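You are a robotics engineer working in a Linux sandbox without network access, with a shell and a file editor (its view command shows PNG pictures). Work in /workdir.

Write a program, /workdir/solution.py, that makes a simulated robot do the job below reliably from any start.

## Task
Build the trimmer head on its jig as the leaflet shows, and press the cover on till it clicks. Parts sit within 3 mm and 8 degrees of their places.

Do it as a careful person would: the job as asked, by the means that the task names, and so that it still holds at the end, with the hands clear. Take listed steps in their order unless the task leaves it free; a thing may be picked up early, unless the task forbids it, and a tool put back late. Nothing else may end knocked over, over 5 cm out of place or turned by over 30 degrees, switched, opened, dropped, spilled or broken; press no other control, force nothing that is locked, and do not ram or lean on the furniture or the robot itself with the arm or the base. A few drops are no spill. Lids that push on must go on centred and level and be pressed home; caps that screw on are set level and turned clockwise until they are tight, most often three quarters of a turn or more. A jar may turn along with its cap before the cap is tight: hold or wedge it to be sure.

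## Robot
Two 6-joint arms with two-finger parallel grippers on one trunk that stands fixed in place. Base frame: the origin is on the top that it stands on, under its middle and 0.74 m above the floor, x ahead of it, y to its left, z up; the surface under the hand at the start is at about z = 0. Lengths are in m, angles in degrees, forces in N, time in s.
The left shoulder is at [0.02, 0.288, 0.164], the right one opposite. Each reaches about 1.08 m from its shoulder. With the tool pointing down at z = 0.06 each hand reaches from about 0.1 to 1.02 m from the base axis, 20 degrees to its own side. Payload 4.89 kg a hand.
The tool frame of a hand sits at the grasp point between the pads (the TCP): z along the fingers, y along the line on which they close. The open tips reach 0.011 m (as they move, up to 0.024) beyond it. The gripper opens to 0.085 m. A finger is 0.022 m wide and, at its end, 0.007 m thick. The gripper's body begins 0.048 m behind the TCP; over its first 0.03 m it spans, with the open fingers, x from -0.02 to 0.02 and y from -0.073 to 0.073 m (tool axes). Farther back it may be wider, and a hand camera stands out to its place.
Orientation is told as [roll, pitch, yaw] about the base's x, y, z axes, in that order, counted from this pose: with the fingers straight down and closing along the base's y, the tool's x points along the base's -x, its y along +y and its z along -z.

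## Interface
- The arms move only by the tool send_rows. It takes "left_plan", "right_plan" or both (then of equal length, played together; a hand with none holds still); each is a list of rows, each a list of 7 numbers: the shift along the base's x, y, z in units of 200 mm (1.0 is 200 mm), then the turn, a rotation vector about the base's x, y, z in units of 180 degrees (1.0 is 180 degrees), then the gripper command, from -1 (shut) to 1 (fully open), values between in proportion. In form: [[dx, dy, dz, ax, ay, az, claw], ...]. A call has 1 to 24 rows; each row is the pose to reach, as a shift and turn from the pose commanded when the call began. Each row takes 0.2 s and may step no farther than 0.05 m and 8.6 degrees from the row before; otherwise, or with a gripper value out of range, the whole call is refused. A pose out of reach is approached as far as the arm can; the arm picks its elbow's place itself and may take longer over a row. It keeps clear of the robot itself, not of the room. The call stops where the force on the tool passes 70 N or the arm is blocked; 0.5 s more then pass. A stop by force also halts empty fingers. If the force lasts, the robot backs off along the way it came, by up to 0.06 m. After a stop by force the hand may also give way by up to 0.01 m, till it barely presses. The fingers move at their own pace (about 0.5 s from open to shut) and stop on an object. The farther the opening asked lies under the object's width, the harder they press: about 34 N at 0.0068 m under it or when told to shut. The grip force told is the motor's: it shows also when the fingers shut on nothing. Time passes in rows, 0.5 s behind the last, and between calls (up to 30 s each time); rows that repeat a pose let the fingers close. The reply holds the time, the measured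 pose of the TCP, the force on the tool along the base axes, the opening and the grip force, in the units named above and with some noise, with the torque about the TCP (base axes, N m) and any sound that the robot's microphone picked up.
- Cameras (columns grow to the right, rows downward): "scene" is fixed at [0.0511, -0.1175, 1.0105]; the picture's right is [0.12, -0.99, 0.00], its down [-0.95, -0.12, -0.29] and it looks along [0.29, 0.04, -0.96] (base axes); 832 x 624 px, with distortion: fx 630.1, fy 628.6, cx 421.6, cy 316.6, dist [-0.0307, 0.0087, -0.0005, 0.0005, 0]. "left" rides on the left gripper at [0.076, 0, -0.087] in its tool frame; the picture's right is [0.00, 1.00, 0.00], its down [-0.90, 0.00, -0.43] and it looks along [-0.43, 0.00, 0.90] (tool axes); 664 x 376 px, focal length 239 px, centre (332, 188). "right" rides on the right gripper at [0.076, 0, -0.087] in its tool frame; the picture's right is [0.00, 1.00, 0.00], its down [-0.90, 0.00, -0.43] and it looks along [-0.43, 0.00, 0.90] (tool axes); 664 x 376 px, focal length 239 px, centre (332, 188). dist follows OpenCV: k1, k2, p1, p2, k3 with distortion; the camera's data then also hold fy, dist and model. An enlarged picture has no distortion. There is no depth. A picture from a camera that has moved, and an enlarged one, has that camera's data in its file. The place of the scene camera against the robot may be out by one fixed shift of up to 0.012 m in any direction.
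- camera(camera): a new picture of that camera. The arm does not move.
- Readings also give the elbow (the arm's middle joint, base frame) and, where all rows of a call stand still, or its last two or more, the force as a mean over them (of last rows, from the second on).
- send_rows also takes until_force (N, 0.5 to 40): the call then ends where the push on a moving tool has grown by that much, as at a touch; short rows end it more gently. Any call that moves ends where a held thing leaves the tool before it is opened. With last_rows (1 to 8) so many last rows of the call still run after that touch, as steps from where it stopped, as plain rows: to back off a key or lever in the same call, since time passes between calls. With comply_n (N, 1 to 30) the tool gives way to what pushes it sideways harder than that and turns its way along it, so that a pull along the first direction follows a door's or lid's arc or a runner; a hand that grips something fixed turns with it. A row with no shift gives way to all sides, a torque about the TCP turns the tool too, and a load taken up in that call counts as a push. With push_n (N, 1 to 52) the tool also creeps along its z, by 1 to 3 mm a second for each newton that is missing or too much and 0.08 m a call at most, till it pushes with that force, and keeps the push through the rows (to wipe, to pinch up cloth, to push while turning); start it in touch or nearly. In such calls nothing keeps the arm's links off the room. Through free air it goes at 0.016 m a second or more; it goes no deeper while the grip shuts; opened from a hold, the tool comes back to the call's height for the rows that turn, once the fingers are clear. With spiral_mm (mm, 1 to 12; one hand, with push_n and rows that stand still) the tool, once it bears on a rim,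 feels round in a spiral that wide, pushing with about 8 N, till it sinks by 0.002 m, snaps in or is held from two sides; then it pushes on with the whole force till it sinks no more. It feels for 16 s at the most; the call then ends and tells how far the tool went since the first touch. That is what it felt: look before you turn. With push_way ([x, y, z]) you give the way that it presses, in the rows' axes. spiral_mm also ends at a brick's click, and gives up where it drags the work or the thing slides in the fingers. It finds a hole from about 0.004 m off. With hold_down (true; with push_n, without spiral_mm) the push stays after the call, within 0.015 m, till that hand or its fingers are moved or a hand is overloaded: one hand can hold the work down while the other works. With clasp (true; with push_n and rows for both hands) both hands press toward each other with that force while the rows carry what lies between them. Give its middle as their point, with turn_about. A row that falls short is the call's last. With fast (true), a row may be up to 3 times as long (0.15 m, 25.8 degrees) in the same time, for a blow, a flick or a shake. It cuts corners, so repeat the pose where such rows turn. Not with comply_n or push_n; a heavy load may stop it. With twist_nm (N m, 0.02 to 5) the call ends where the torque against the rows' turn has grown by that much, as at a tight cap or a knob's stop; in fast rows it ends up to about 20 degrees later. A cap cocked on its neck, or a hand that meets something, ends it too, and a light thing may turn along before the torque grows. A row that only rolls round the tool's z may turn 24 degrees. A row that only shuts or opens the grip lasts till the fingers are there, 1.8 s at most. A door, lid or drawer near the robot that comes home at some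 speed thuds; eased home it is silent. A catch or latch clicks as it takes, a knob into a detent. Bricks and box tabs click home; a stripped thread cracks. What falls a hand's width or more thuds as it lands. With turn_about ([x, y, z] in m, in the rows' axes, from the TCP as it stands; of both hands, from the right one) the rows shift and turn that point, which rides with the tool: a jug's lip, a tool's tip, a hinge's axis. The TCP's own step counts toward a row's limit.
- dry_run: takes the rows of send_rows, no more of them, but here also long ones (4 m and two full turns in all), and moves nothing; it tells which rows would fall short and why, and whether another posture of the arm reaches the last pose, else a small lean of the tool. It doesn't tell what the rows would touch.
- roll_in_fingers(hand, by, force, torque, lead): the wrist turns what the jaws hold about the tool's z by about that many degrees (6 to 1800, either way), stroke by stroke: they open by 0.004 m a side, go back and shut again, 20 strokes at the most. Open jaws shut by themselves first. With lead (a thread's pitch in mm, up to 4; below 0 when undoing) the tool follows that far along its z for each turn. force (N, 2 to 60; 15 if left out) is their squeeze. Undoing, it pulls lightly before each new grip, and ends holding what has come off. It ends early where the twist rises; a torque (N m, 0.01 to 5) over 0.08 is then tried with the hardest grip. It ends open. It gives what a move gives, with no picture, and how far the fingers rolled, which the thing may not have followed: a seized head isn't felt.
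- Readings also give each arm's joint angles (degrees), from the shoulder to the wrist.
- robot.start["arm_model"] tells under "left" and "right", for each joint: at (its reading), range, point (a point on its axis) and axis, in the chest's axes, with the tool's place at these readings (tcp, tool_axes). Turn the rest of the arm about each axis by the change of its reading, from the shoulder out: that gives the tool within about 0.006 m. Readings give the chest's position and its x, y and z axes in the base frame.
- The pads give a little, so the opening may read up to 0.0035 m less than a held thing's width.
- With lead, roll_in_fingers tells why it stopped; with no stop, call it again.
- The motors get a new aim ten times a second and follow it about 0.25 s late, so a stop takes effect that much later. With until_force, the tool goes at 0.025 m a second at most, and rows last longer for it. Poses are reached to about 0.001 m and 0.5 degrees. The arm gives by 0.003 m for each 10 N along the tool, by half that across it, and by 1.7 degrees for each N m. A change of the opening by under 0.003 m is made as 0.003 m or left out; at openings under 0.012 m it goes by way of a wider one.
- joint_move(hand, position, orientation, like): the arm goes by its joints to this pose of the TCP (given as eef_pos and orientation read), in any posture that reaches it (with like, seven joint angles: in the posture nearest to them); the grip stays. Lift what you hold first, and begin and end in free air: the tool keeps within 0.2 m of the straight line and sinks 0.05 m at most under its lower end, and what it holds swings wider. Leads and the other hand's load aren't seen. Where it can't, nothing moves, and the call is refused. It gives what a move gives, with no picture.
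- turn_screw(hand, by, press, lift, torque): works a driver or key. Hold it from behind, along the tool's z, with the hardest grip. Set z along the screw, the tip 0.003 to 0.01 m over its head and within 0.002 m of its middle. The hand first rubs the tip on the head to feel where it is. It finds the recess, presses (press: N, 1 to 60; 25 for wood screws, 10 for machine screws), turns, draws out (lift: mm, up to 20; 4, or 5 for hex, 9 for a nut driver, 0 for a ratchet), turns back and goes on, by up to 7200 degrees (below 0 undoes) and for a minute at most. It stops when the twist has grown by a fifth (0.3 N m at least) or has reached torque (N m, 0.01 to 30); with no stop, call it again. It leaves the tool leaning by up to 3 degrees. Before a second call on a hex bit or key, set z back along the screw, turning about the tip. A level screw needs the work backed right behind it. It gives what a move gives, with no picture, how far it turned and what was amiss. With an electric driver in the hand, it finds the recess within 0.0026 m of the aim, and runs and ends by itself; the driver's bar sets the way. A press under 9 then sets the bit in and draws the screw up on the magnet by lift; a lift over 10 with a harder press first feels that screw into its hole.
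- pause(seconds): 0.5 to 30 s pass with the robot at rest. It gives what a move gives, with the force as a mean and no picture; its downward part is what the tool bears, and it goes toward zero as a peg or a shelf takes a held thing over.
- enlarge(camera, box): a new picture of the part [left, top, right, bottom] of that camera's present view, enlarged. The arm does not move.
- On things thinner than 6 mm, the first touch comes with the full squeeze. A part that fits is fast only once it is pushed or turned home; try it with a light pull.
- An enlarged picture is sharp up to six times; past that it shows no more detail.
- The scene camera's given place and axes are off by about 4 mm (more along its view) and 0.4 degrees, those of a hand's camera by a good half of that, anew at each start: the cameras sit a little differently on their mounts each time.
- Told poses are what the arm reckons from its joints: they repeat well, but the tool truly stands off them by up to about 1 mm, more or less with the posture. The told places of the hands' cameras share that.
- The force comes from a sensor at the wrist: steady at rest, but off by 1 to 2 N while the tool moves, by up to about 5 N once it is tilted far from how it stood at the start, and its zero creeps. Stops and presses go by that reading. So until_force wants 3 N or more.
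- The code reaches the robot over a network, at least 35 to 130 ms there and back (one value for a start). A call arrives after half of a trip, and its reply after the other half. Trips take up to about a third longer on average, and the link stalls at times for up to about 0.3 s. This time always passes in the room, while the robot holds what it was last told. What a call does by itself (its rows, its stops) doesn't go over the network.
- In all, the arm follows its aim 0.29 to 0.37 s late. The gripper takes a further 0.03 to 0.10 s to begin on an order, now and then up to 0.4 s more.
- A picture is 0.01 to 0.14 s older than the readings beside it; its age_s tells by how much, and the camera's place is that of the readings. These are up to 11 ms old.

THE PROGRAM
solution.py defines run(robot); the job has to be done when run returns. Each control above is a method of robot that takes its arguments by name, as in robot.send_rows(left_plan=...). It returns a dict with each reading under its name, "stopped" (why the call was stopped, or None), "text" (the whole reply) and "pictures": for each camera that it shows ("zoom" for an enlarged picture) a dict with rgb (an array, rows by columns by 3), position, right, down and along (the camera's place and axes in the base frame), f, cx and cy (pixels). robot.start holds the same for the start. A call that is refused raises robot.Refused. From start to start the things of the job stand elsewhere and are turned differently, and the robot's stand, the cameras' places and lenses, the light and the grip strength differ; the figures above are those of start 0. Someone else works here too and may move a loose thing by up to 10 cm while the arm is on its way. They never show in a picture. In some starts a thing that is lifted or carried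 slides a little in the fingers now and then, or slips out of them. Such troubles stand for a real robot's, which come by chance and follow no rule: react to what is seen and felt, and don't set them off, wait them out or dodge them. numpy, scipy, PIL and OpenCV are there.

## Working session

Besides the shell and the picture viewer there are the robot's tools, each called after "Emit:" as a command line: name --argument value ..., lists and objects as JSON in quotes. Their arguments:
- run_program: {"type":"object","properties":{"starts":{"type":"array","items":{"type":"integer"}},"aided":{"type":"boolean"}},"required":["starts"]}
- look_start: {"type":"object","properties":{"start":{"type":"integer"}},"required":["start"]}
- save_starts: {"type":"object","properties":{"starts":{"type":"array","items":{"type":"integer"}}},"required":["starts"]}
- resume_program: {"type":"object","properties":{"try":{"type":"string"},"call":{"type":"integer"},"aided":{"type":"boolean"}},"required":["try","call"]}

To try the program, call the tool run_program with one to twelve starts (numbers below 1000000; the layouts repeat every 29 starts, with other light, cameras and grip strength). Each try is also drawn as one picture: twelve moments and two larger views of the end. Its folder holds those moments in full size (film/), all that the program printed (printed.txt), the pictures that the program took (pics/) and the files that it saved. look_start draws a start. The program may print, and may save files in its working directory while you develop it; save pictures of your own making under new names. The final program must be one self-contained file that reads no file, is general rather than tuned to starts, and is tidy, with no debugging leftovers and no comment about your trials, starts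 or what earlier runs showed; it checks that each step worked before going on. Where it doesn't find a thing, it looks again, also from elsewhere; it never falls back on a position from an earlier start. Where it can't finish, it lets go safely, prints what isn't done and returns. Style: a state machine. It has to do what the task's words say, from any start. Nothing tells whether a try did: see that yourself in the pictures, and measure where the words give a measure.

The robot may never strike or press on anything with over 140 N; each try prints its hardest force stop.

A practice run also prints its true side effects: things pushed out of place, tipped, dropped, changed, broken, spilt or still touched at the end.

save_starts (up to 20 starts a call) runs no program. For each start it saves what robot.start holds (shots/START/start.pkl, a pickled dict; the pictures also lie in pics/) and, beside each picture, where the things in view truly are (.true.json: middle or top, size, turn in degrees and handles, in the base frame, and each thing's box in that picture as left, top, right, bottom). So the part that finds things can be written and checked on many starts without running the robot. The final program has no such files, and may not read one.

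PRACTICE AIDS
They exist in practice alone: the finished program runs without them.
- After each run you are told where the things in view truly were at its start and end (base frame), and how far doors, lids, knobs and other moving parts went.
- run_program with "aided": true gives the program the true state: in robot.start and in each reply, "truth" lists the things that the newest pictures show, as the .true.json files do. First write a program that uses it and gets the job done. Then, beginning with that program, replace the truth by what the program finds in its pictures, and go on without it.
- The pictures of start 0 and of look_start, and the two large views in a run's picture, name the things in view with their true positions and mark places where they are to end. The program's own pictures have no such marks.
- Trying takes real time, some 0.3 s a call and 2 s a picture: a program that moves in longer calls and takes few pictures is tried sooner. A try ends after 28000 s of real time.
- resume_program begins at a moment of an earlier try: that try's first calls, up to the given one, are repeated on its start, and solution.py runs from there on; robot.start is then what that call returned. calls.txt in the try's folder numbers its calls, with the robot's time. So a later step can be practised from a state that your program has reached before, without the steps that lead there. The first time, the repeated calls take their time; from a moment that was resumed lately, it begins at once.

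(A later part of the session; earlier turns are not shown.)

View /workdir/scratch/m2.png

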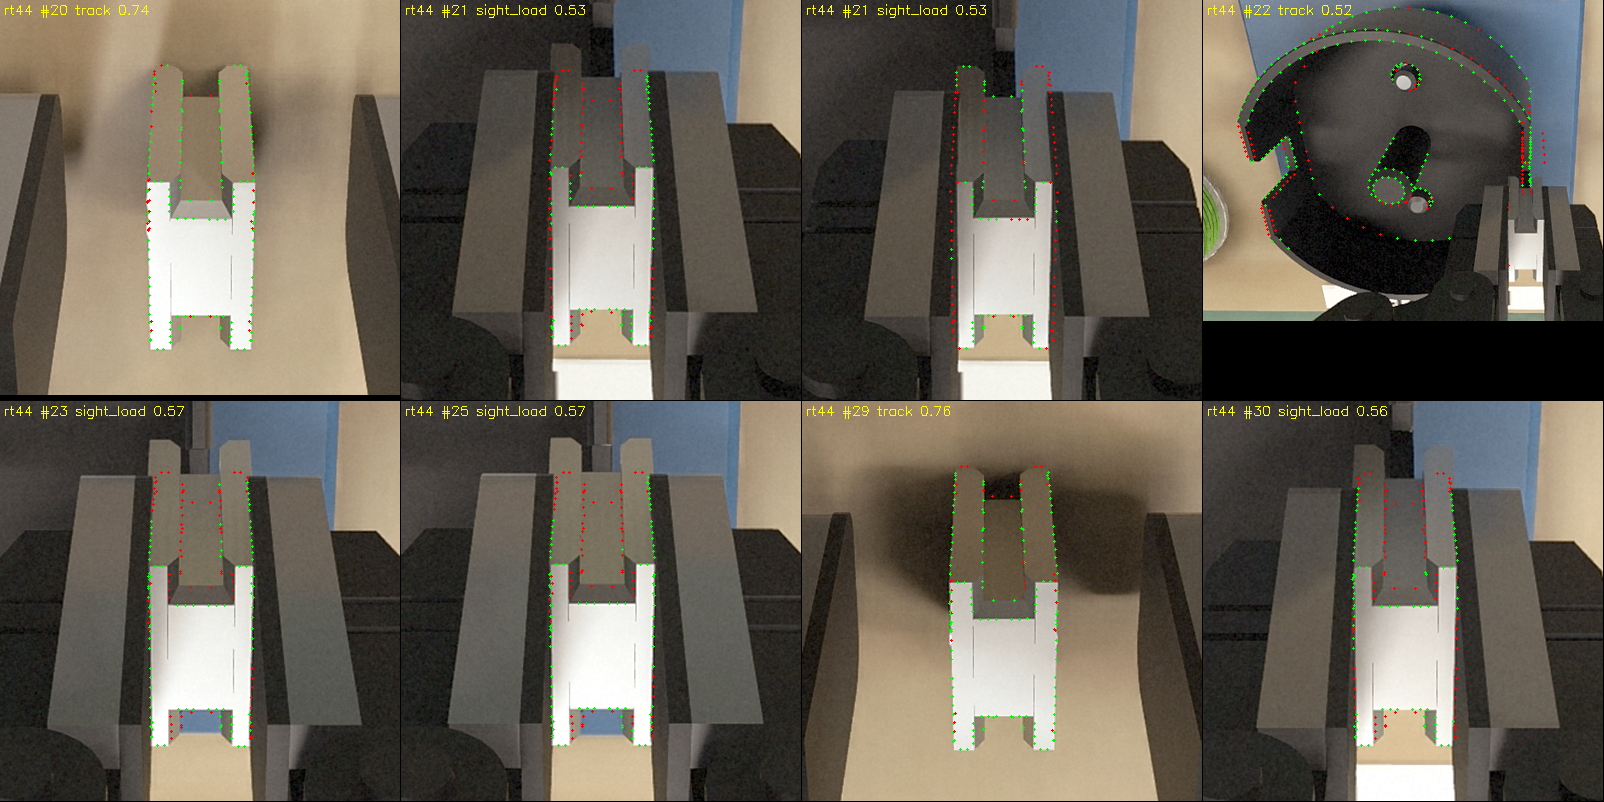

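```bash
cd /workdir && ls && cat build.sh && cat src/00_head.py src/10_geometry.py src/20_shapes.py src/30_vision.py
```

```text
__pycache__
build.sh
devlib.py
pics
runs
scratch
shots
solution.py
src
start0
tools
#!/bin/sh
# build.sh [dev]
cd /workdir && cat src/[0-9]*.py > solution.py && { [ "$1" = dev ] && cat tools/dbg.py >> solution.py; python -m py_compile solution.py; wc -l solution.py; }
"""Builds the bump-feed trimmer head on its jig and presses the cover on.

The hand cameras find each part by fitting its edge model. A state machine then takes the
parts in the leaflet's order: it looks, grasps, lowers the part till it touches its seat,
lets go and checks the result before it goes on.
"""
from dataclasses import dataclass, replace
from enum import Enum, auto
from functools import cached_property
from itertools import product
from typing import Callable, Optional

import cv2
import numpy as np
from numpy.linalg import inv, norm
from scipy.spatial.transform import Rotation
from scipy.stats import theilslopes


# ---------------------------------------------------------------- geometry
# Lengths are in mm, angles in degrees, forces in N; poses are 4 x 4 matrices.

UP = np.array([0.0, 0.0, 1.0])
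LEVEL = np.eye(4)
DOWN = np.diag([-1.0, 1.0, -1.0, 1.0])      # the tool pointing down, its camera toward the robot


def shift(x=0.0, y=0.0, z=0.0):
    return placed(LEVEL, (x, y, z))


def turn(x=0.0, y=0.0, z=0.0):
    """The pose that turns by this rotation vector."""
    pose = np.eye(4)
    pose[:3, :3] = Rotation.from_rotvec([x, y, z], degrees=True).as_matrix()
    return pose


def about(point, motion):
    """The same motion, but with this point for its pivot."""
    return shift(*point) @ motion @ shift(*-np.asarray(point))


def placed(orientation, position):
    pose = orientation.copy()
    pose[:3, 3] = position
    return pose


def raised(pose, height):
    """The pose, lifted to this height if it is lower."""
    return shift(z=max(0, height - pose[2, 3])) @ pose


def apply(pose, points):
    return np.asarray(points, float) @ pose[:3, :3].T + pose[:3, 3]


def unit(vectors):
    return vectors / (norm(vectors, axis=-1, keepdims=True) + 1e-12)


def rotation_between(start, end):
    """The rotation vector, in the outer frame, that turns one pose into the other."""
    return Rotation.from_matrix(end[:3, :3] @ start[:3, :3].T).as_rotvec(degrees=True)


def distance(start, end):
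    return norm(end[:3, 3] - start[:3, 3])


def angle(start, end):
    return norm(rotation_between(start, end))


def between(start, end, share):
    return placed(turn(*share * rotation_between(start, end)) @ start,
                  start[:3, 3] + share * (end[:3, 3] - start[:3, 3]))


def way(start, end, step, turn_step=7.5):
    """The poses along the straight way to the end, no more than a step apart."""
    count = int(max(distance(start, end) / step, angle(start, end) / turn_step)) + 1
    return [between(start, end, (index + 1) / count) for index in range(count)]


def swing(start, end):
    """The shortest turn that takes one direction to the other."""
    axis = np.cross(start, end)
    return turn(*unit(axis) * np.degrees(np.arctan2(norm(axis), np.dot(start, end))))


def lean(pose):
    """The angle between a pose's z axis and the vertical."""
    return np.degrees(np.arccos(min(1.0, abs(pose[2, 2]))))


def heading(direction):
    return np.degrees(np.arctan2(direction[1], direction[0]))


# ---------------------------------------------------------------- shapes
# An edge sample is a row [point, tangent, radius]. With a radius it stands for one
# side of the outline of a round rod about that point.

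def bar(start, end, step, radius=0.0):
    start, end = np.array(start, float), np.array(end, float)
    count = max(1, int(norm(end - start) / step))
    share = (np.arange(count)[:, None] + 1) / (count + 1)
    return np.c_[start + share * (end - start), np.tile([*unit(end - start), radius], (count, 1))]


def ring(radius, z, step, centre=(0, 0), span=(0, 360)):
    count = int(np.radians(span[1] - span[0]) * radius / step)
    phase = np.radians(span[0] + (np.arange(count) + 0.5) * (span[1] - span[0]) / count)
    cos, sin, zero = np.cos(phase), np.sin(phase), np.zeros(count)
    return np.c_[centre[0] + radius * cos, centre[1] + radius * sin, zero + z, -sin, cos, zero, zero]


def flanks(radius, low, high, step, centre=(0, 0)):
    return np.vstack([bar((*centre, low), (*centre, high), step, side * radius) for side in (1, -1)])


def moved(edges, pose):
    return np.c_[apply(pose, edges[:, :3]), edges[:, 3:6] @ pose[:3, :3].T, edges[:, 6]]


def mirrored(pieces, axes):
    edges = np.vstack(pieces)
    for axis in axes:
        image = edges.copy()
        image[:, [axis, axis + 3, 6]] *= -1
        edges = np.vstack([edges, image])
    return edges


def folded(points):
    """|x|, |y|, z and the distance from the z axis."""
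    x, y = np.abs(points[..., 0]), np.abs(points[..., 1])
    return x, y, points[..., 2], np.hypot(x, y)


def tubes(*sections):
    """The inside of a turned part, from its (bore, radius, bottom, top) sections."""
    def inside(points):
        _, _, z, r = folded(points)
        return np.any([(r >= bore) & (r < radius) & (z > low) & (z < high)
                       for bore, radius, low, high in sections], axis=0)
    return inside


@dataclass(frozen=True, eq=False)
class Shape:
    """A thing's edges and its inside, which lies a hair within those edges."""
    edges: np.ndarray
    inside: Callable
    radius: float
    height: float
    detail: float       # pixels per mm at which its edges are best seen

    @property
    def middle(self):
        return np.array([0, 0, self.height / 2])

    @property
    def reach(self):
        return np.hypot(self.radius, self.height / 2)

    def middle_at(self, pose):
        return apply(pose, self.middle)


def jig_shape():
    side = np.vstack([bar((63.1, -60, 15.8), (63.1, 60, 15.8), 5), bar((65, -60, 13.9), (65, 60, 13.9), 5)])
    pin = [ring(2.5, 36.9, 1, (26, 0)), ring(3.95, 35.4, 1.5, (26, 0)), ring(3.95, 28, 1.5, (26, 0))]
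    edges = [ring(38.85, 28, 3), ring(39.85, 27, 4), mirrored(pin, [0])]
    edges += [moved(side, turn(z=spin)) for spin in (0, 90, 180, 270)]

    def inside(points):
        x, y, z, r = folded(points)
        return (z > 0) & ((np.maximum(x, y) < 64.6) & (z < 13.8) | (r < 39.4) & (z < 27.2)
                          | (np.hypot(x - 26, y) < 3.6) & (z < 35.5))
    return Shape(np.vstack(edges), inside, 85, 37, 4)


def housing_shape():
    quarter = []
    for radius, flat, z, step in ((49.9, 44.9, 35.7, 3), (46.9, 42.2, 36, 4), (49.9, 44.9, 0, 5), (46.9, 42.2, 4, 7)):
        corner = np.sqrt(radius ** 2 - flat ** 2)
        quarter += [ring(radius, z, step, span=(np.degrees(np.arccos(flat / radius)), 90)),
                    bar((flat, 8 if z > 30 else 0, z), (flat, corner, z), step * 0.6)]
    for flat in (44.9, 42.2):
        quarter += [bar((flat, 7.45, 13.5), (flat, 7.45, 35), 3), bar((flat, 0, 13.5), (flat, 7.45, 13.5), 2.4)]
    quarter += [bar((42.2, 8.2, 36), (44.9, 8.2, 36), 1.2), ring(4.5, 0.8, 1.5, (0, 26), (-90, 90)),
                ring(5.2, 4, 2, (0, 26), (-90, 90))]
    edges = [mirrored(quarter, [0, 1]), ring(4.95, 40, 2), ring(6.95, 38, 2.5), flanks(6.95, 4, 38, 5),
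             flanks(49.9, 0, 35, 6)]

    def inside(points):
        x, y, z, r = folded(points)
        wall = ((r > 47.3) | (x > 42.5)) & ~((y < 7.8) & (z > 13.2) & (x > 30))
        floor = (z < 3.6) & (np.hypot(x, y - 26) > 5.2)
        return (z > 0.3) & ((r < 49.5) & (x < 44.6) & (z < 35.6) & (wall | floor) | (r < 6.6) & (z < 38.3))
    return Shape(np.vstack(edges), inside, 50, 40, 4)


def eyelet_shape():
    corner = [bar((5, 0, 11), (5, 10, 11), 1.2), bar((5, 10, 0), (5, 10, 11), 1.5), bar((3, 10, 11), (5, 10, 11), 1),
              bar((3, 5.8, 11), (3, 10, 11), 1), bar((0, 5.8, 11), (3, 5.8, 11), 1), bar((0, 7, 9.7), (2, 7, 9.7), 2),
              bar((2, 10, 0), (2, 10, 9.7), 2), bar((2, 7, 9.7), (2, 10, 9.7), 2), bar((2, 7, 0), (2, 7, 9.7), 4.5),
              moved(ring(3.1, 5.4, 1, span=(0, 90)), turn(y=90))]

    def inside(points):
        x, y, z, _ = folded(points)
        z = np.abs(z - 11)
        ramp = np.maximum(z - 9.7, 0) * 0.85
        return (x < 4.8) & (y < 9.8) & (z < 10.8) & ((x > 2.2 + ramp) | (y < 6.8 - ramp))
    return Shape(moved(mirrored(corner, [0, 1, 2]), shift(z=11)), inside, 11, 22, 6)


def spring_shape():
    radius, pitch, foot = 9.3, 3.1, 0.7
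    rise = pitch / (2 * np.pi)
    phase = np.radians(np.arange(7.5, 6 * 360, 15))
    cos, sin, ones = np.cos(phase), np.sin(phase), np.ones_like(phase)
    wire = np.c_[radius * cos, radius * sin, foot + rise * phase, unit(np.c_[-radius * sin, radius * cos, rise * ones])]

    def inside(points):
        _, _, z, r = folded(points)
        first = foot + rise * np.arctan2(points[..., 1], points[..., 0])
        nearest = first + pitch * np.round((z - first) / pitch)
        return (nearest > foot) & (nearest < 20 - foot) & (np.hypot(r - radius, z - nearest) < 0.9)
    return Shape(np.vstack([np.c_[wire, ones], np.c_[wire, -ones]]), inside, 10.5, 20, 4)


def spool_shape():
    edges = [ring(36.95, 23.5, 2.5), ring(36.95, 21.3, 5), ring(36.95, 2.2, 5), ring(36.95, 0, 5), ring(14.8, 36, 2.5),
             ring(16, 34.8, 3), ring(7.75, 35.2, 1.5), flanks(34, 2.2, 21, 4), flanks(16, 24, 34.8, 4)]
    inside = tubes((8.1, 36.6, 0.3, 1.9), (8.1, 33.6, 1, 23), (8.1, 36.6, 21.6, 23.2), (8.1, 15.6, 23, 35))
    return Shape(np.vstack(edges), inside, 37, 36, 4)


def knob_shape():
    edges = [ring(25.95, 0, 3), ring(25.95, 2.1, 2.5), ring(20.9, 2.1, 3), ring(19.05, 26.8, 2),
             flanks(20.9, 3, 25, 2)]
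    inside = tubes((0, 25.6, 0.3, 1.8), (0, 20.5, 1, 25), (0, 18.6, 24, 26.7), (0, 11, 26, 28.9))
    return Shape(np.vstack(edges), inside, 26, 30, 4)


def cover_shape():
    edges = [ring(52.95, 12, 5), ring(53.95, 11, 4), ring(53.95, 0, 5), ring(28.5, 12, 4), ring(27.5, 26, 3),
             ring(23.25, 26, 3), ring(21.8, 24.5, 4), ring(21.8, 9.5, 4), flanks(28.5, 12, 25, 4),
             flanks(53.95, 0, 11, 4)]
    inside = tubes((51, 53.6, 0.3, 11), (22.2, 53.2, 9.6, 11.6), (22.2, 28.1, 11, 25))
    return Shape(np.vstack(edges), inside, 54, 26, 3.5)


def fingertip(opening):
    """How far the fingertips reach beyond the TCP."""
    return np.sqrt(57.5 ** 2 - (opening / 2 - 5.5) ** 2) - 33


def finger_shape(opening):
    """The fingers in the tool frame."""
    half, tip = opening / 2, fingertip(opening)
    pad = [bar((-11, half, tip - 5), (-11, half, tip - 36), 1), bar((-5.8, half, tip), (5.8, half, tip), 0.7),
           bar((11, half + 1.45, tip - 5), (11, half + 1.45, tip - 36), 2),
           bar((11, half + 6.5, tip - 5), (11, half + 6.5, tip - 36), 2),
           bar((5.8, half, tip - 5.2), (5.8, half + 6.5, tip - 5.2), 0.4, -5.2)]

    def inside(points):
        x, y, z, _ = folded(points)
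        up, out = tip - z, y - half
        rounded = np.hypot(np.maximum(x - 5.8, 0), np.maximum(5.2 - up, 0)) < 4.9
        knuckle = np.interp(z, [-75, tip - 42], [8, half])
        return (rounded & (up < 38) & (out > 0.2) & (out < 6.3) | (up > 7) & (up < 42) & (x < 7) & (out > 1) & (out < 14)
                | (up > 39) & (x < 20) & (y > knuckle) & (y < 75) | (z < -52) & (x < 25) & (y < 75))
    return Shape(mirrored(pad, [1]), inside, 75, 0, 5)


def gripper_points(opening):
    """Points all over the gripper and the wrist, in the tool frame."""
    half, tip = opening / 2, fingertip(opening)
    blocks = [((-11, half, tip - 38), (11, half + 6.5, tip), 6),            # pad
              ((-7, half + 7, tip - 42), (7, half + 13.5, tip - 7), 7),     # finger
              ((-19, half - 6, -48), (19, half + 32, tip - 42), 13),        # linkage
              ((-20, 0, -95), (20, 73, -48), 20),                           # body
              ((-53, 0, -125), (38, 38, -82), 25),                          # palm
              ((38, 0, -118), (100, 62, -83), 21),                          # camera
              ((-46, 0, -300), (46, 46, -125), 35)]                         # wrist
    points = np.vstack([list(product(*(np.linspace(a, b, int(np.ceil((b - a) / step)) + 1) for a, b in zip(low, high))))
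                        for low, high, step in blocks])
    return np.vstack([points, points * [1, -1, 1]])


# ---------------------------------------------------------------- vision

@dataclass
class View:
    """A picture and its pinhole camera; blockers are (shape, pose) pairs that may hide edges."""
    rgb: np.ndarray
    camera: np.ndarray
    focal: float
    centre: np.ndarray
    blockers: list

    @property
    def eye(self):
        return self.camera[:3, 3]

    def local(self, points):
        return (points - self.eye) @ self.camera[:3, :3]

    def project(self, points):
        local = self.local(points)
        return local[..., :2] / np.maximum(local[..., 2:], 1) * self.focal + self.centre

    def ray(self, pixels):
        return (pixels - self.centre) / self.focal @ self.camera[:3, :2].T + self.camera[:3, 2]

    def ground(self, pixels, z):
        """The points at height z that these pixels show."""
        ray = self.ray(pixels)
        return self.eye + ray * (z - self.eye[2]) / ray[..., 2:]

    def shows(self, pixels, margin=2):
        return np.all((pixels > margin) & (pixels < np.array(self.rgb.shape[1::-1]) - 1 - margin), axis=-1)

    def around(self, point, radius, detail):
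        """The picture about a point, at no more than so many pixels per mm."""
        scale = self.focal / self.local(point)[2]
        size = np.array(self.rgb.shape[1::-1])
        low = np.clip(self.project(point) - radius * scale - 12, 0, size - 24).astype(int)
        high = np.clip(self.project(point) + radius * scale + 12, low + 24, size).astype(int)
        factor = min(1.0, detail / scale)
        rgb = cv2.resize(self.rgb[low[1]:high[1], low[0]:high[0]], None, fx=factor, fy=factor,
                         interpolation=cv2.INTER_AREA)
        return View(rgb, self.camera, self.focal * factor, (self.centre - low + 0.5) * factor - 0.5, self.blockers)

    @cached_property
    def tensor(self):
        """The colour gradient's energy and its doubled direction, in units of the grain."""
        tone = cv2.GaussianBlur(np.sqrt(self.rgb.astype(np.float32) + 8), (0, 0), 0.8)
        across, down = cv2.Scharr(tone, -1, 1, 0) / 32, cv2.Scharr(tone, -1, 0, 1) / 32
        xx, yy, xy = (across * across).sum(2), (down * down).sum(2), (across * down).sum(2)
        grain = 6 * np.percentile(xx + yy, 35) + 0.004
        return np.dstack([xx + yy, xx - yy, 2 * xy]) / np.float32(grain)

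    @cached_property
    def directions(self):
        """The doubled direction of the gradient, of length near 1 on clear edges."""
        energy = self.tensor[..., 0]
        level = 1 + np.maximum(energy, 1.3 * cv2.GaussianBlur(energy, (0, 0), 1.5))
        return cv2.GaussianBlur(self.tensor[..., 1:] / level[..., None], (0, 0), 0.7)


@dataclass
class Fit:
    pose: np.ndarray
    score: float        # the share of the shape's edges that the picture bears out


def outline(view, shape, pose):
    """The points on the shape's edges that the camera sees, and their normals in the picture."""
    edges = moved(shape.edges, pose)
    points, tangents, radius = edges[:, :3], edges[:, 3:6], edges[:, 6:]
    sight = view.eye - points
    sight -= tangents * np.sum(sight * tangents, axis=1, keepdims=True)
    sine = np.clip(radius / norm(sight, axis=1, keepdims=True), -0.9, 0.9)
    points = points + radius * (np.sqrt(1 - sine ** 2) * unit(np.cross(tangents, sight)) + sine * unit(sight))
    pixels = view.project(points)
    along = view.project(points + 0.1 * tangents) - pixels
    keep = view.shows(pixels) & (norm(along, axis=1) > 0.025 * view.focal / view.local(points)[:, 2])
    for blocker, where in [(shape, pose), *view.blockers]:
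        steps = np.geomspace(0.8, 2 * shape.reach, 50) if where is pose else np.geomspace(1, 130, 70)
        start = apply(inv(where), points[keep])
        rays = unit(apply(inv(where), view.eye) - start)
        keep[keep] = ~blocker.inside(start[:, None] + steps[:, None] * rays[:, None]).any(axis=1)
    return points[keep], unit(along[keep]) @ [[0, 1], [-1, 0]]


def doubled(normals):
    return np.c_[normals[:, 0] ** 2 - normals[:, 1] ** 2, 2 * normals[:, 0] * normals[:, 1]]


def nearest_edges(view, pixels, normals, span):
    """For each pixel: the distance along its normal to the likeliest edge, and that edge's quality."""
    steps = np.arange(-span - 1, span + 1.01, 0.5)
    grid = (pixels[:, None] + steps[:, None] * normals[:, None]).astype(np.float32)
    tensor = cv2.remap(view.tensor, grid[..., 0], grid[..., 1], cv2.INTER_CUBIC, borderMode=cv2.BORDER_REPLICATE)
    facing = np.einsum('nsk,nk->ns', tensor[..., 1:], doubled(normals))
    strength = np.sqrt(np.maximum(tensor[..., 0] + facing, 0))
    left, middle, right = strength[:, :-2], strength[:, 1:-1], strength[:, 2:]
    quality = np.clip(facing / (np.abs(tensor[..., 0]) + 1), 0, 1)[:, 1:-1] ** 2 * (middle >= np.maximum(left, right))
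    offset = steps[1:-1] + 0.25 * (left - right) / np.minimum(left - 2 * middle + right, -1e-6)
    merit = quality * np.log(3 + middle) * np.exp(-(steps[1:-1] / span) ** 2)
    best = np.arange(len(pixels)), merit.argmax(axis=1)
    return np.clip(offset[best], -span - 1, span + 1), quality[best]


def support(view, shape, pose):
    """The share of the shape's visible edges that the picture shows just there."""
    points, normals = outline(view, shape, pose)
    if len(points) < 15:
        return 0.0
    offset, quality = nearest_edges(view, view.project(points), normals, 1.5)
    return float(np.mean(quality * np.exp(-(offset / 1.1) ** 2)))


def refine(view, shape, pose, prior, freedom, axes, spans=(4, 3, 2, 1.5, 1.5)):
    """Draws the shape onto the picture's edges. Freedom says how far, along and about
    the given axes, it is likely to be from the prior pose."""
    stiffness = np.kron(np.eye(2), axes[:3, :3].T) / np.array(freedom, float)[:, None]
    for span in spans:
        points, normals = outline(view, shape, pose)
        if len(points) < 15:
            break
        offset, quality = nearest_edges(view, view.project(points), normals, span)
        local, middle = view.local(points), shape.middle_at(pose)
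        slope = np.c_[normals, -np.sum(normals * local[:, :2], axis=1) / local[:, 2]] * view.focal / local[:, 2:]
        slope = slope @ view.camera[:3, :3].T
        slope = np.c_[slope, np.radians(np.cross(points - middle, slope))]
        drift = np.r_[middle - shape.middle_at(prior), rotation_between(prior, pose)]
        step = np.zeros(6)
        for _ in range(4):
            weight = quality / (1 + ((offset - slope @ step) / (0.4 * span)) ** 2)
            step = np.linalg.solve(slope.T @ (weight[:, None] * slope) + stiffness.T @ stiffness + 1e-3 * np.eye(6),
                                   slope.T @ (weight * offset) - stiffness.T @ stiffness @ drift)
        pose = shift(*step[:3]) @ about(middle, turn(*step[3:])) @ pose
    return Fit(pose, support(view, shape, pose))


def slide(view, shape, pose, span, level):
    """Slides the shape over the picture to where it matches best; it keeps its height
    if level is set, else its distance from the camera."""
    points, normals = outline(view, shape, pose)
    if len(points) < 15:
        return Fit(pose, -1.0)
    middle = shape.middle_at(pose)
    depth = view.local(middle)[2]
    far = int(span * view.focal / depth) + 1
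    field = np.pad(view.directions, ((far, far), (far, far), (0, 0)))
    total = np.zeros((2 * far + 1, 2 * far + 1), np.float32)
    for (u, v), wanted in zip(np.rint(view.project(points)).astype(int), doubled(normals).astype(np.float32)):
        total += cv2.transform(field[v:v + 2 * far + 1, u:u + 2 * far + 1], wanted[None])
    _, best, _, spot = cv2.minMaxLoc(total)
    pixel = view.project(middle) + spot - far
    goal = view.ground(pixel, middle[2]) if level else view.eye + view.ray(pixel) * depth
    return Fit(shift(*goal - middle) @ pose, best / (len(points) + 10))


def locate(view, shape, guesses, span, freedom, axes=LEVEL, level=True):
    """The best fit of the shape within about span mm of one of the guessed poses."""
    middle = np.mean([shape.middle_at(guess) for guess in guesses], axis=0)
    if view.local(middle)[2] < 30 or not view.shows(view.project(middle), -20):
        return Fit(guesses[0], 0.0)
    fine = view.around(middle, shape.reach + span + 10, shape.detail)
    coarse = view.around(middle, shape.reach + span + 10, min(shape.detail, 50 / shape.reach))

    def best_of(pairs, span, count):
        rough = sorted([(slide(coarse, shape, pose, span, level), prior) for pose, prior in pairs],
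                       key=lambda pair: -pair[0].score)
        fits = []
        for fit, prior in rough[:count]:
            pose = refine(coarse, shape, fit.pose, prior, freedom, axes, (3, 2, 1.5)).pose
            fits.append((refine(fine, shape, pose, prior, freedom, axes), prior))
        return max(fits, key=lambda pair: pair[0].score)

    best, prior = best_of(zip(guesses, guesses), span, 6)
    nudges = [turn(*8 * sign * axes[:3, axis]) for axis in (0, 1) if freedom[3 + axis] >= 5 for sign in (1, -1)]
    for _ in range(3 if nudges else 0):
        rival, _ = best_of([(about(shape.middle_at(best.pose), nudge) @ best.pose, prior) for nudge in nudges], 5, 2)
        if rival.score < best.score + 0.02:
            break
        best = rival
    return best
```

```bash
cd /workdir && cat src/40_bench.py src/50_arm.py
```

```text
# ---------------------------------------------------------------- parts and bench

@dataclass(frozen=True, eq=False)
class Kind:
    """What is known about a kind of part."""
    shape: Shape
    colour: Optional[tuple]     # log red/green, blue/green and brightness; None for bare metal
    sure: float                 # the score from which a fit is believed
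    rests: list                 # (height of its middle, orientation) for each way that it may lie
    freedom: tuple              # how far it may be from such a rest
    round: bool = True
    width: float = 0            # across the place where it is held
    depths: tuple = ()          # heights of the fingertips over its bottom, the best first


def spun(height, orientation, step, until=180):
    return [(height, turn(z=spin) @ orientation) for spin in range(0, until, step)]


FIXED, FLAT, TILTED = (30, 30, 0.5, 0.3, 0.3, 30), (30, 30, 0.5, 2, 2, 30), (30, 30, 6, 12, 12, 30)
JIG = Kind(jig_shape(), (-0.25, 0.24, -0.26), 0.45, spun(18.5, turn(z=-90), 10), FIXED, False)
HOUSING = Kind(housing_shape(), (0.04, -0.05, -1.0), 0.45, spun(20, LEVEL, 10), TILTED, False, 14, (15,))
EYELET = Kind(eyelet_shape(), None, 0.45,
              spun(11, LEVEL, 10) + spun(10, turn(x=90), 10) + spun(5.4, turn(y=90), 10), FLAT, False, 10, (6, 11.5))
SPRING = Kind(spring_shape(), None, 0.35,
              spun(10, LEVEL, 60, 360) + [rest for roll in (0, 120, 240)
                                          for rest in spun(10.4, turn(y=90) @ turn(z=roll), 15)],
              FLAT, True, 21, (6, 11.5))
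SPOOL = Kind(spool_shape(), (0.02, -0.11, 0.4), 0.48, [(18, LEVEL)], TILTED, True, 32, (25,))
KNOB = Kind(knob_shape(), (0.67, -0.83, 0.0), 0.45, [(15, LEVEL)], TILTED, True, 42, (7, 12))
COVER = Kind(cover_shape(), (0.38, 0.2, -0.33), 0.42, [(13, LEVEL)], TILTED, True, 57, (13.5,))
PAPER = (0.02, -0.09, 0.3)


@dataclass(eq=False)
class Part:
    name: str
    kind: Kind
    base: Optional["Part"] = None           # the part that it goes on
    offset: Optional[np.ndarray] = None     # its seat, in the frame of that part
    pose: Optional[np.ndarray] = None       # where it is; None while that is not known
    last_seen: Optional[np.ndarray] = None
    seated: bool = False

    @property
    def shape(self):
        return self.kind.shape

    @property
    def middle(self):
        return self.shape.middle_at(self.pose)

    @property
    def points(self):
        return apply(self.pose, self.shape.edges[:, :3])

    @property
    def seat(self):
        return self.base.pose @ self.offset

    @property
    def frame(self):
        """Its pose about its middle, without the spin of a round part."""
        return placed(swing(UP, self.pose[:3, 2]) if self.kind.round else self.pose, self.middle)

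    def lose(self):
        self.last_seen, self.pose = self.middle, None


@dataclass
class Prism:
    """An upright obstacle: aside tells how far points are from its outline."""
    aside: Callable
    top: float

    def gaps(self, points):
        return np.maximum(self.aside(points), points[..., 2] - self.top)


def plane(top):
    return Prism(lambda points: np.full(points.shape[:-1], -1e3), top)


def block(pose, half_x, half_y, top):
    return Prism(lambda points: np.max(np.abs(apply(inv(pose), points)[..., :2]) - [half_x, half_y], axis=-1), top)


def column(centre, radius, top, bore=-1e3):
    def aside(points):
        r = norm(points[..., :2] - centre[:2], axis=-1)
        return np.maximum(r - radius, bore - r)
    return Prism(aside, top)


def leaning_sheet(foot, slope):
    """The leaflet, which leans back from the line x = foot + slope * y."""
    return Prism(lambda points: 0.89 * (foot + points @ [-1, slope, 0.51]), 265)


class Bench:
    """The kit, the places of its parts and the room that is left for the hands."""

    def __init__(self):
        self.jig = Part("jig", JIG, seated=True)
        housing = Part("housing", HOUSING, self.jig, shift(z=28) @ turn(z=90))
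        spool = Part("spool", SPOOL, housing, shift(z=11))
        self.parts = [housing,
                      Part("first eyelet", EYELET, housing, shift(43.55, 0, 13.5)),
                      Part("second eyelet", EYELET, housing, shift(-43.55, 0, 13.5)),
                      Part("spring", SPRING, housing, shift(z=4)),
                      spool,
                      Part("knob", KNOB, spool, shift(z=23.5)),
                      Part("cover", COVER, housing, shift(z=27))]
        self.leaflet = leaning_sheet(540, 0)

    def others(self, part):
        return [other for other in [self.jig, *self.parts] if other is not part and other.pose is not None]

    def blockers(self, part, point):
        """The things that may hide some of a part at this point."""
        return [(other.shape, other.pose) for other in self.others(part)
                if norm(other.middle - point) < other.shape.reach + part.shape.reach + 50]

    def supports(self, part):
        """The table, the kit board, the jig and the other parts."""
        found = [plane(0)]
        for other in self.others(part):
            pose, z = other.pose, other.pose[2, 3]
            if other.kind is JIG:
                found += [block(pose, 120, 325, z), column(apply(pose, [-75, -115, 0]), 6, z + 7),
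                          block(pose, 65, 65, z + 16), column(other.middle, 40, z + 28),
                          *(column(apply(pose, [x, 0, 0]), 4, z + 37) for x in (-26, 26))]
            elif other.kind is HOUSING and other.seated:
                found += [column(other.middle, 50, z + 4), column(other.middle, 50, z + 36, 42),
                          column(other.middle, 7, z + 40)]
            else:
                points = other.points
                radius = norm(points[:, :2] - other.middle[:2], axis=1).max()
                found.append(column(other.middle, radius + 1, points[:, 2].max() + 1))
        return found

    def obstacles(self, part):
        return self.supports(part) + [self.leaflet]

    def floors(self, part, point, radius):
        """The heights on which the part could rest within the radius of this point."""
        spots = point + radius * np.array(list(product(np.linspace(-1, 1, 9), np.linspace(-1, 1, 9), [0])))
        tops = np.max([np.where(prism.aside(spots) < 0, prism.top, 0) for prism in self.supports(part)], axis=0)
        heights, counts = np.unique(tops.round(1), return_counts=True)
        return heights[counts >= 4]


def least_gap(obstacles, points):
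    return min(prism.gaps(points).min() for prism in obstacles)


def crowding(obstacles, points):
    """A cost that grows as the points come near the obstacles, and steeply where they would touch."""
    gaps = np.array([prism.gaps(points).min() for prism in obstacles])
    return np.sum(np.clip(1 - gaps / 8, 0, 1) ** 2 * 2 + np.maximum(1 - gaps, 0) * 10)


def clear_of(obstacles, pose, points, margin):
    """The pose, lifted until the points that ride with it keep this margin."""
    for _ in range(200):
        missing = margin - least_gap(obstacles, apply(pose, points))
        if missing < 0.01:
            break
        pose = shift(z=min(missing + 0.05, 3)) @ pose
    return pose


class Overview:
    """A wide picture from high above, which suggests spots that are worth a closer look."""

    def __init__(self, view):
        rgb = view.rgb.astype(np.float32)
        self.scale = view.focal / view.eye[2]
        self.places = view.ground(np.dstack(np.indices(rgb.shape[:2])[::-1]), 20)
        self.grey = np.sqrt(cv2.GaussianBlur(rgb.mean(axis=2), (0, 0), self.scale) + 8)
        tone = cv2.GaussianBlur(rgb, (0, 0), 1.5 * self.scale) + 12
        bright = np.log(tone.mean(axis=2))
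        self.colour = np.dstack([np.log(tone[..., 0] / tone[..., 1]), np.log(tone[..., 2] / tone[..., 1]),
                                 np.maximum(bright - np.median(bright), -1)])
        self.squarely = np.cos(np.arctan(norm(self.places[..., :2] - view.eye[:2], axis=2) / view.eye[2]))

    def likeness(self, colour, spread=(0.14, 0.14, 0.28)):
        return np.exp(-0.5 * np.sum(((self.colour - colour) / spread) ** 2, axis=2)).astype(np.float32)

    def spots(self, part, bench, count):
        """(merit, point) for the likeliest places: patches of its colour, or glints for bare metal."""
        radius = part.shape.radius * self.scale
        if part.kind.colour is None:
            corners = np.sqrt(np.maximum(cv2.cornerMinEigenVal(self.grey, int(radius) * 2 + 1), 0))
            merit = cv2.GaussianBlur(corners * self.likeness((0, -0.02, 0), (0.1, 0.1, 9)), (0, 0), 0.7 * radius)
            on_board = apply(inv(bench.jig.pose), self.places)
            merit[(np.abs(on_board[..., 0] - 108) < 18) & (np.abs(on_board[..., 1]) < 65)] *= 0.2     # its label
        else:
            like = self.likeness(part.kind.colour)
            merit = cv2.GaussianBlur(like, (0, 0), 0.7 * radius) - cv2.GaussianBlur(like, (0, 0), 1.4 * radius)
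        merit *= self.squarely * (np.abs(self.places[..., 1]) < 530) * (self.places[..., 0] > 60)
        merit[bench.leaflet.aside(self.places) < 0] *= 0.1
        for other in bench.others(part):
            merit[norm(self.places[..., :2] - other.middle[:2], axis=2) < other.shape.reach + 5] *= 0.1
        found = []
        for _ in range(count):
            best = np.unravel_index(merit.argmax(), merit.shape)
            found.append((merit[best], self.places[best]))
            merit[norm(self.places - self.places[best], axis=2) < part.shape.radius + 12] = 0
        return found

    def paper_edge(self, jig):
        """Points along the near edge of the white paper behind the kit board."""
        places = self.places * [1, 1, 0]
        paper = (self.likeness(PAPER) > 0.4) & (apply(inv(jig.pose), places)[..., 0] > 122)
        paper = cv2.erode(paper.astype(np.uint8), np.ones((3, 3))).astype(bool) & (np.abs(places[..., 1]) < 400)
        columns = np.flatnonzero(paper.any(axis=0))
        columns = columns if len(columns) > 130 * self.scale else columns[:0]
        return places[paper.argmax(axis=0)[columns], columns]


# ---------------------------------------------------------------- arm

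OPEN, SHUT = 85.0, 0.0
TOUCH = 6


class Setback(Exception):
    """A step has not worked."""


@dataclass
class Load:
    part: Part
    pose: np.ndarray    # in the tool frame
    width: float


def camera_pose(picture):
    axes = np.column_stack([picture["right"], picture["down"], picture["along"]])
    return placed(turn(*Rotation.from_matrix(axes).as_rotvec(degrees=True)), 1000 * np.array(picture["position"]))


class Arm:
    """One arm with its gripper and its camera."""

    def __init__(self, robot, side):
        self.robot, self.side = robot, side
        self.sign = 1 if side == "left" else -1
        self.load = None
        self.opening = OPEN
        self.read(robot.start)
        self.aim = self.pose                # the pose last commanded
        self.lens = robot.camera(camera=side)["pictures"][side]
        self.told_mount = self.mount = inv(self.pose) @ camera_pose(self.lens)
        self.calibrated = False

    def read(self, reply):
        roll, pitch, yaw = reply[f"{self.side}_orientation"]
        position = 1000 * np.array(reply[f"{self.side}_eef_pos"])
        self.pose = placed(turn(z=yaw) @ turn(y=pitch) @ turn(x=roll) @ DOWN, position)
        self.width = 1000 * reply[f"{self.side}_width"]
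        self.force = np.array(reply[f"{self.side}_contact_force"])

    def plan(self, poses):
        claw = float(np.clip(2 * self.opening / OPEN - 1, -1, 1))
        rows = [np.r_[(pose - self.aim)[:3, 3] / 200, rotation_between(self.aim, pose) / 180, claw] for pose in poses]
        return {f"{self.side}_plan": [row.tolist() for row in rows]}

    def send(self, poses, **options):
        reply = self.robot.send_rows(**self.plan(poses), **options)
        self.read(reply)
        self.aim = self.pose if reply["stopped"] else poses[-1]
        if self.load:
            part = self.load.part
            part.pose = self.pose @ self.load.pose
            if self.width < self.load.width - min(6, 0.4 * self.load.width):
                self.load = None
                part.lose()
                raise Setback(f"the {part.name} slipped out of the fingers")
        return reply

    def follow(self, poses, **options):
        """Plays the poses; tells whether nothing stopped the arm."""
        return not any(self.send(poses[at:at + 22], **options)["stopped"] for at in range(0, len(poses), 22))

    def move(self, goal, settle=0):
        """Moves straight through free air."""
        for _ in range(2):
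            if not self.follow(way(self.aim, goal, 30 if self.load else 45) + [goal] * settle):
                raise Setback(f"the {self.side} arm was stopped")
            if distance(self.pose, goal) < 2 and angle(self.pose, goal) < 1.5:
                self.aim = between(goal, self.pose, 0.3)
                return
            self.aim = self.pose
        raise Setback(f"the {self.side} arm fell short")

    def feel(self, goal):
        """Moves slowly and stops at a touch; tells whether it got there untouched."""
        return self.follow(way(self.aim, goal, 4), until_force=TOUCH)

    def set_fingers(self, opening):
        if opening != self.opening:
            self.opening = opening
            self.send([self.aim] * 2)

    def reaches(self, poses):
        return "fall short" not in self.robot.dry_run(**self.plan(poses))["text"]

    def hull(self):
        """Points on the gripper and on what it holds, in the tool frame."""
        points = gripper_points(np.clip(self.width, SHUT, OPEN))
        return np.vstack([points, apply(self.load.pose, self.load.part.shape.edges[:, :3])]) if self.load else points

    def picture(self, box, blockers=()):
        picture = self.robot.enlarge(camera=self.side, box=[int(edge) for edge in box])["pictures"]["zoom"]
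        self.pose = camera_pose(picture) @ inv(self.told_mount)
        return View(picture["rgb"], self.pose @ self.mount, picture["f"], np.array([picture["cx"], picture["cy"]]) - 0.5,
                    [(finger_shape(self.width), self.pose), *blockers])

    def look(self, point, radius, blockers=()):
        """An enlarged picture of what lies within the radius of this point."""
        local = apply(inv(self.pose @ self.mount), point)
        size, scale = np.array(self.lens["rgb"].shape[1::-1]), self.lens["f"] / max(local[2], 30)
        half = np.clip(radius * scale, size[1] / 12, size[1] / 2)
        middle = np.clip(local[:2] * scale + [self.lens["cx"], self.lens["cy"]], half, size - half)
        return self.picture([*middle - half, *middle + half], blockers)

    def look_wide(self):
        """The part of the picture that the fingers leave free."""
        height, width = self.lens["rgb"].shape[:2]
        return self.picture([0.205 * width, 0, 0.795 * width, 0.59 * height])

    def calibrate(self):
        """Finds where the camera truly sits from where it sees its own fingers."""
        view = replace(self.look(apply(self.pose, [0, 0, -8]), 38), blockers=[])
        guesses = [self.pose @ shift(z=z) for z in (-5, -2.5, 0, 2.5, 5)]
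        fit = locate(view, finger_shape(self.width), guesses, 9, (3, 3, 3, 0.25, 0.25, 0.25), self.pose, level=False)
        self.calibrated = fit.score > 0.7
        if self.calibrated:
            self.mount = inv(fit.pose) @ view.camera
```

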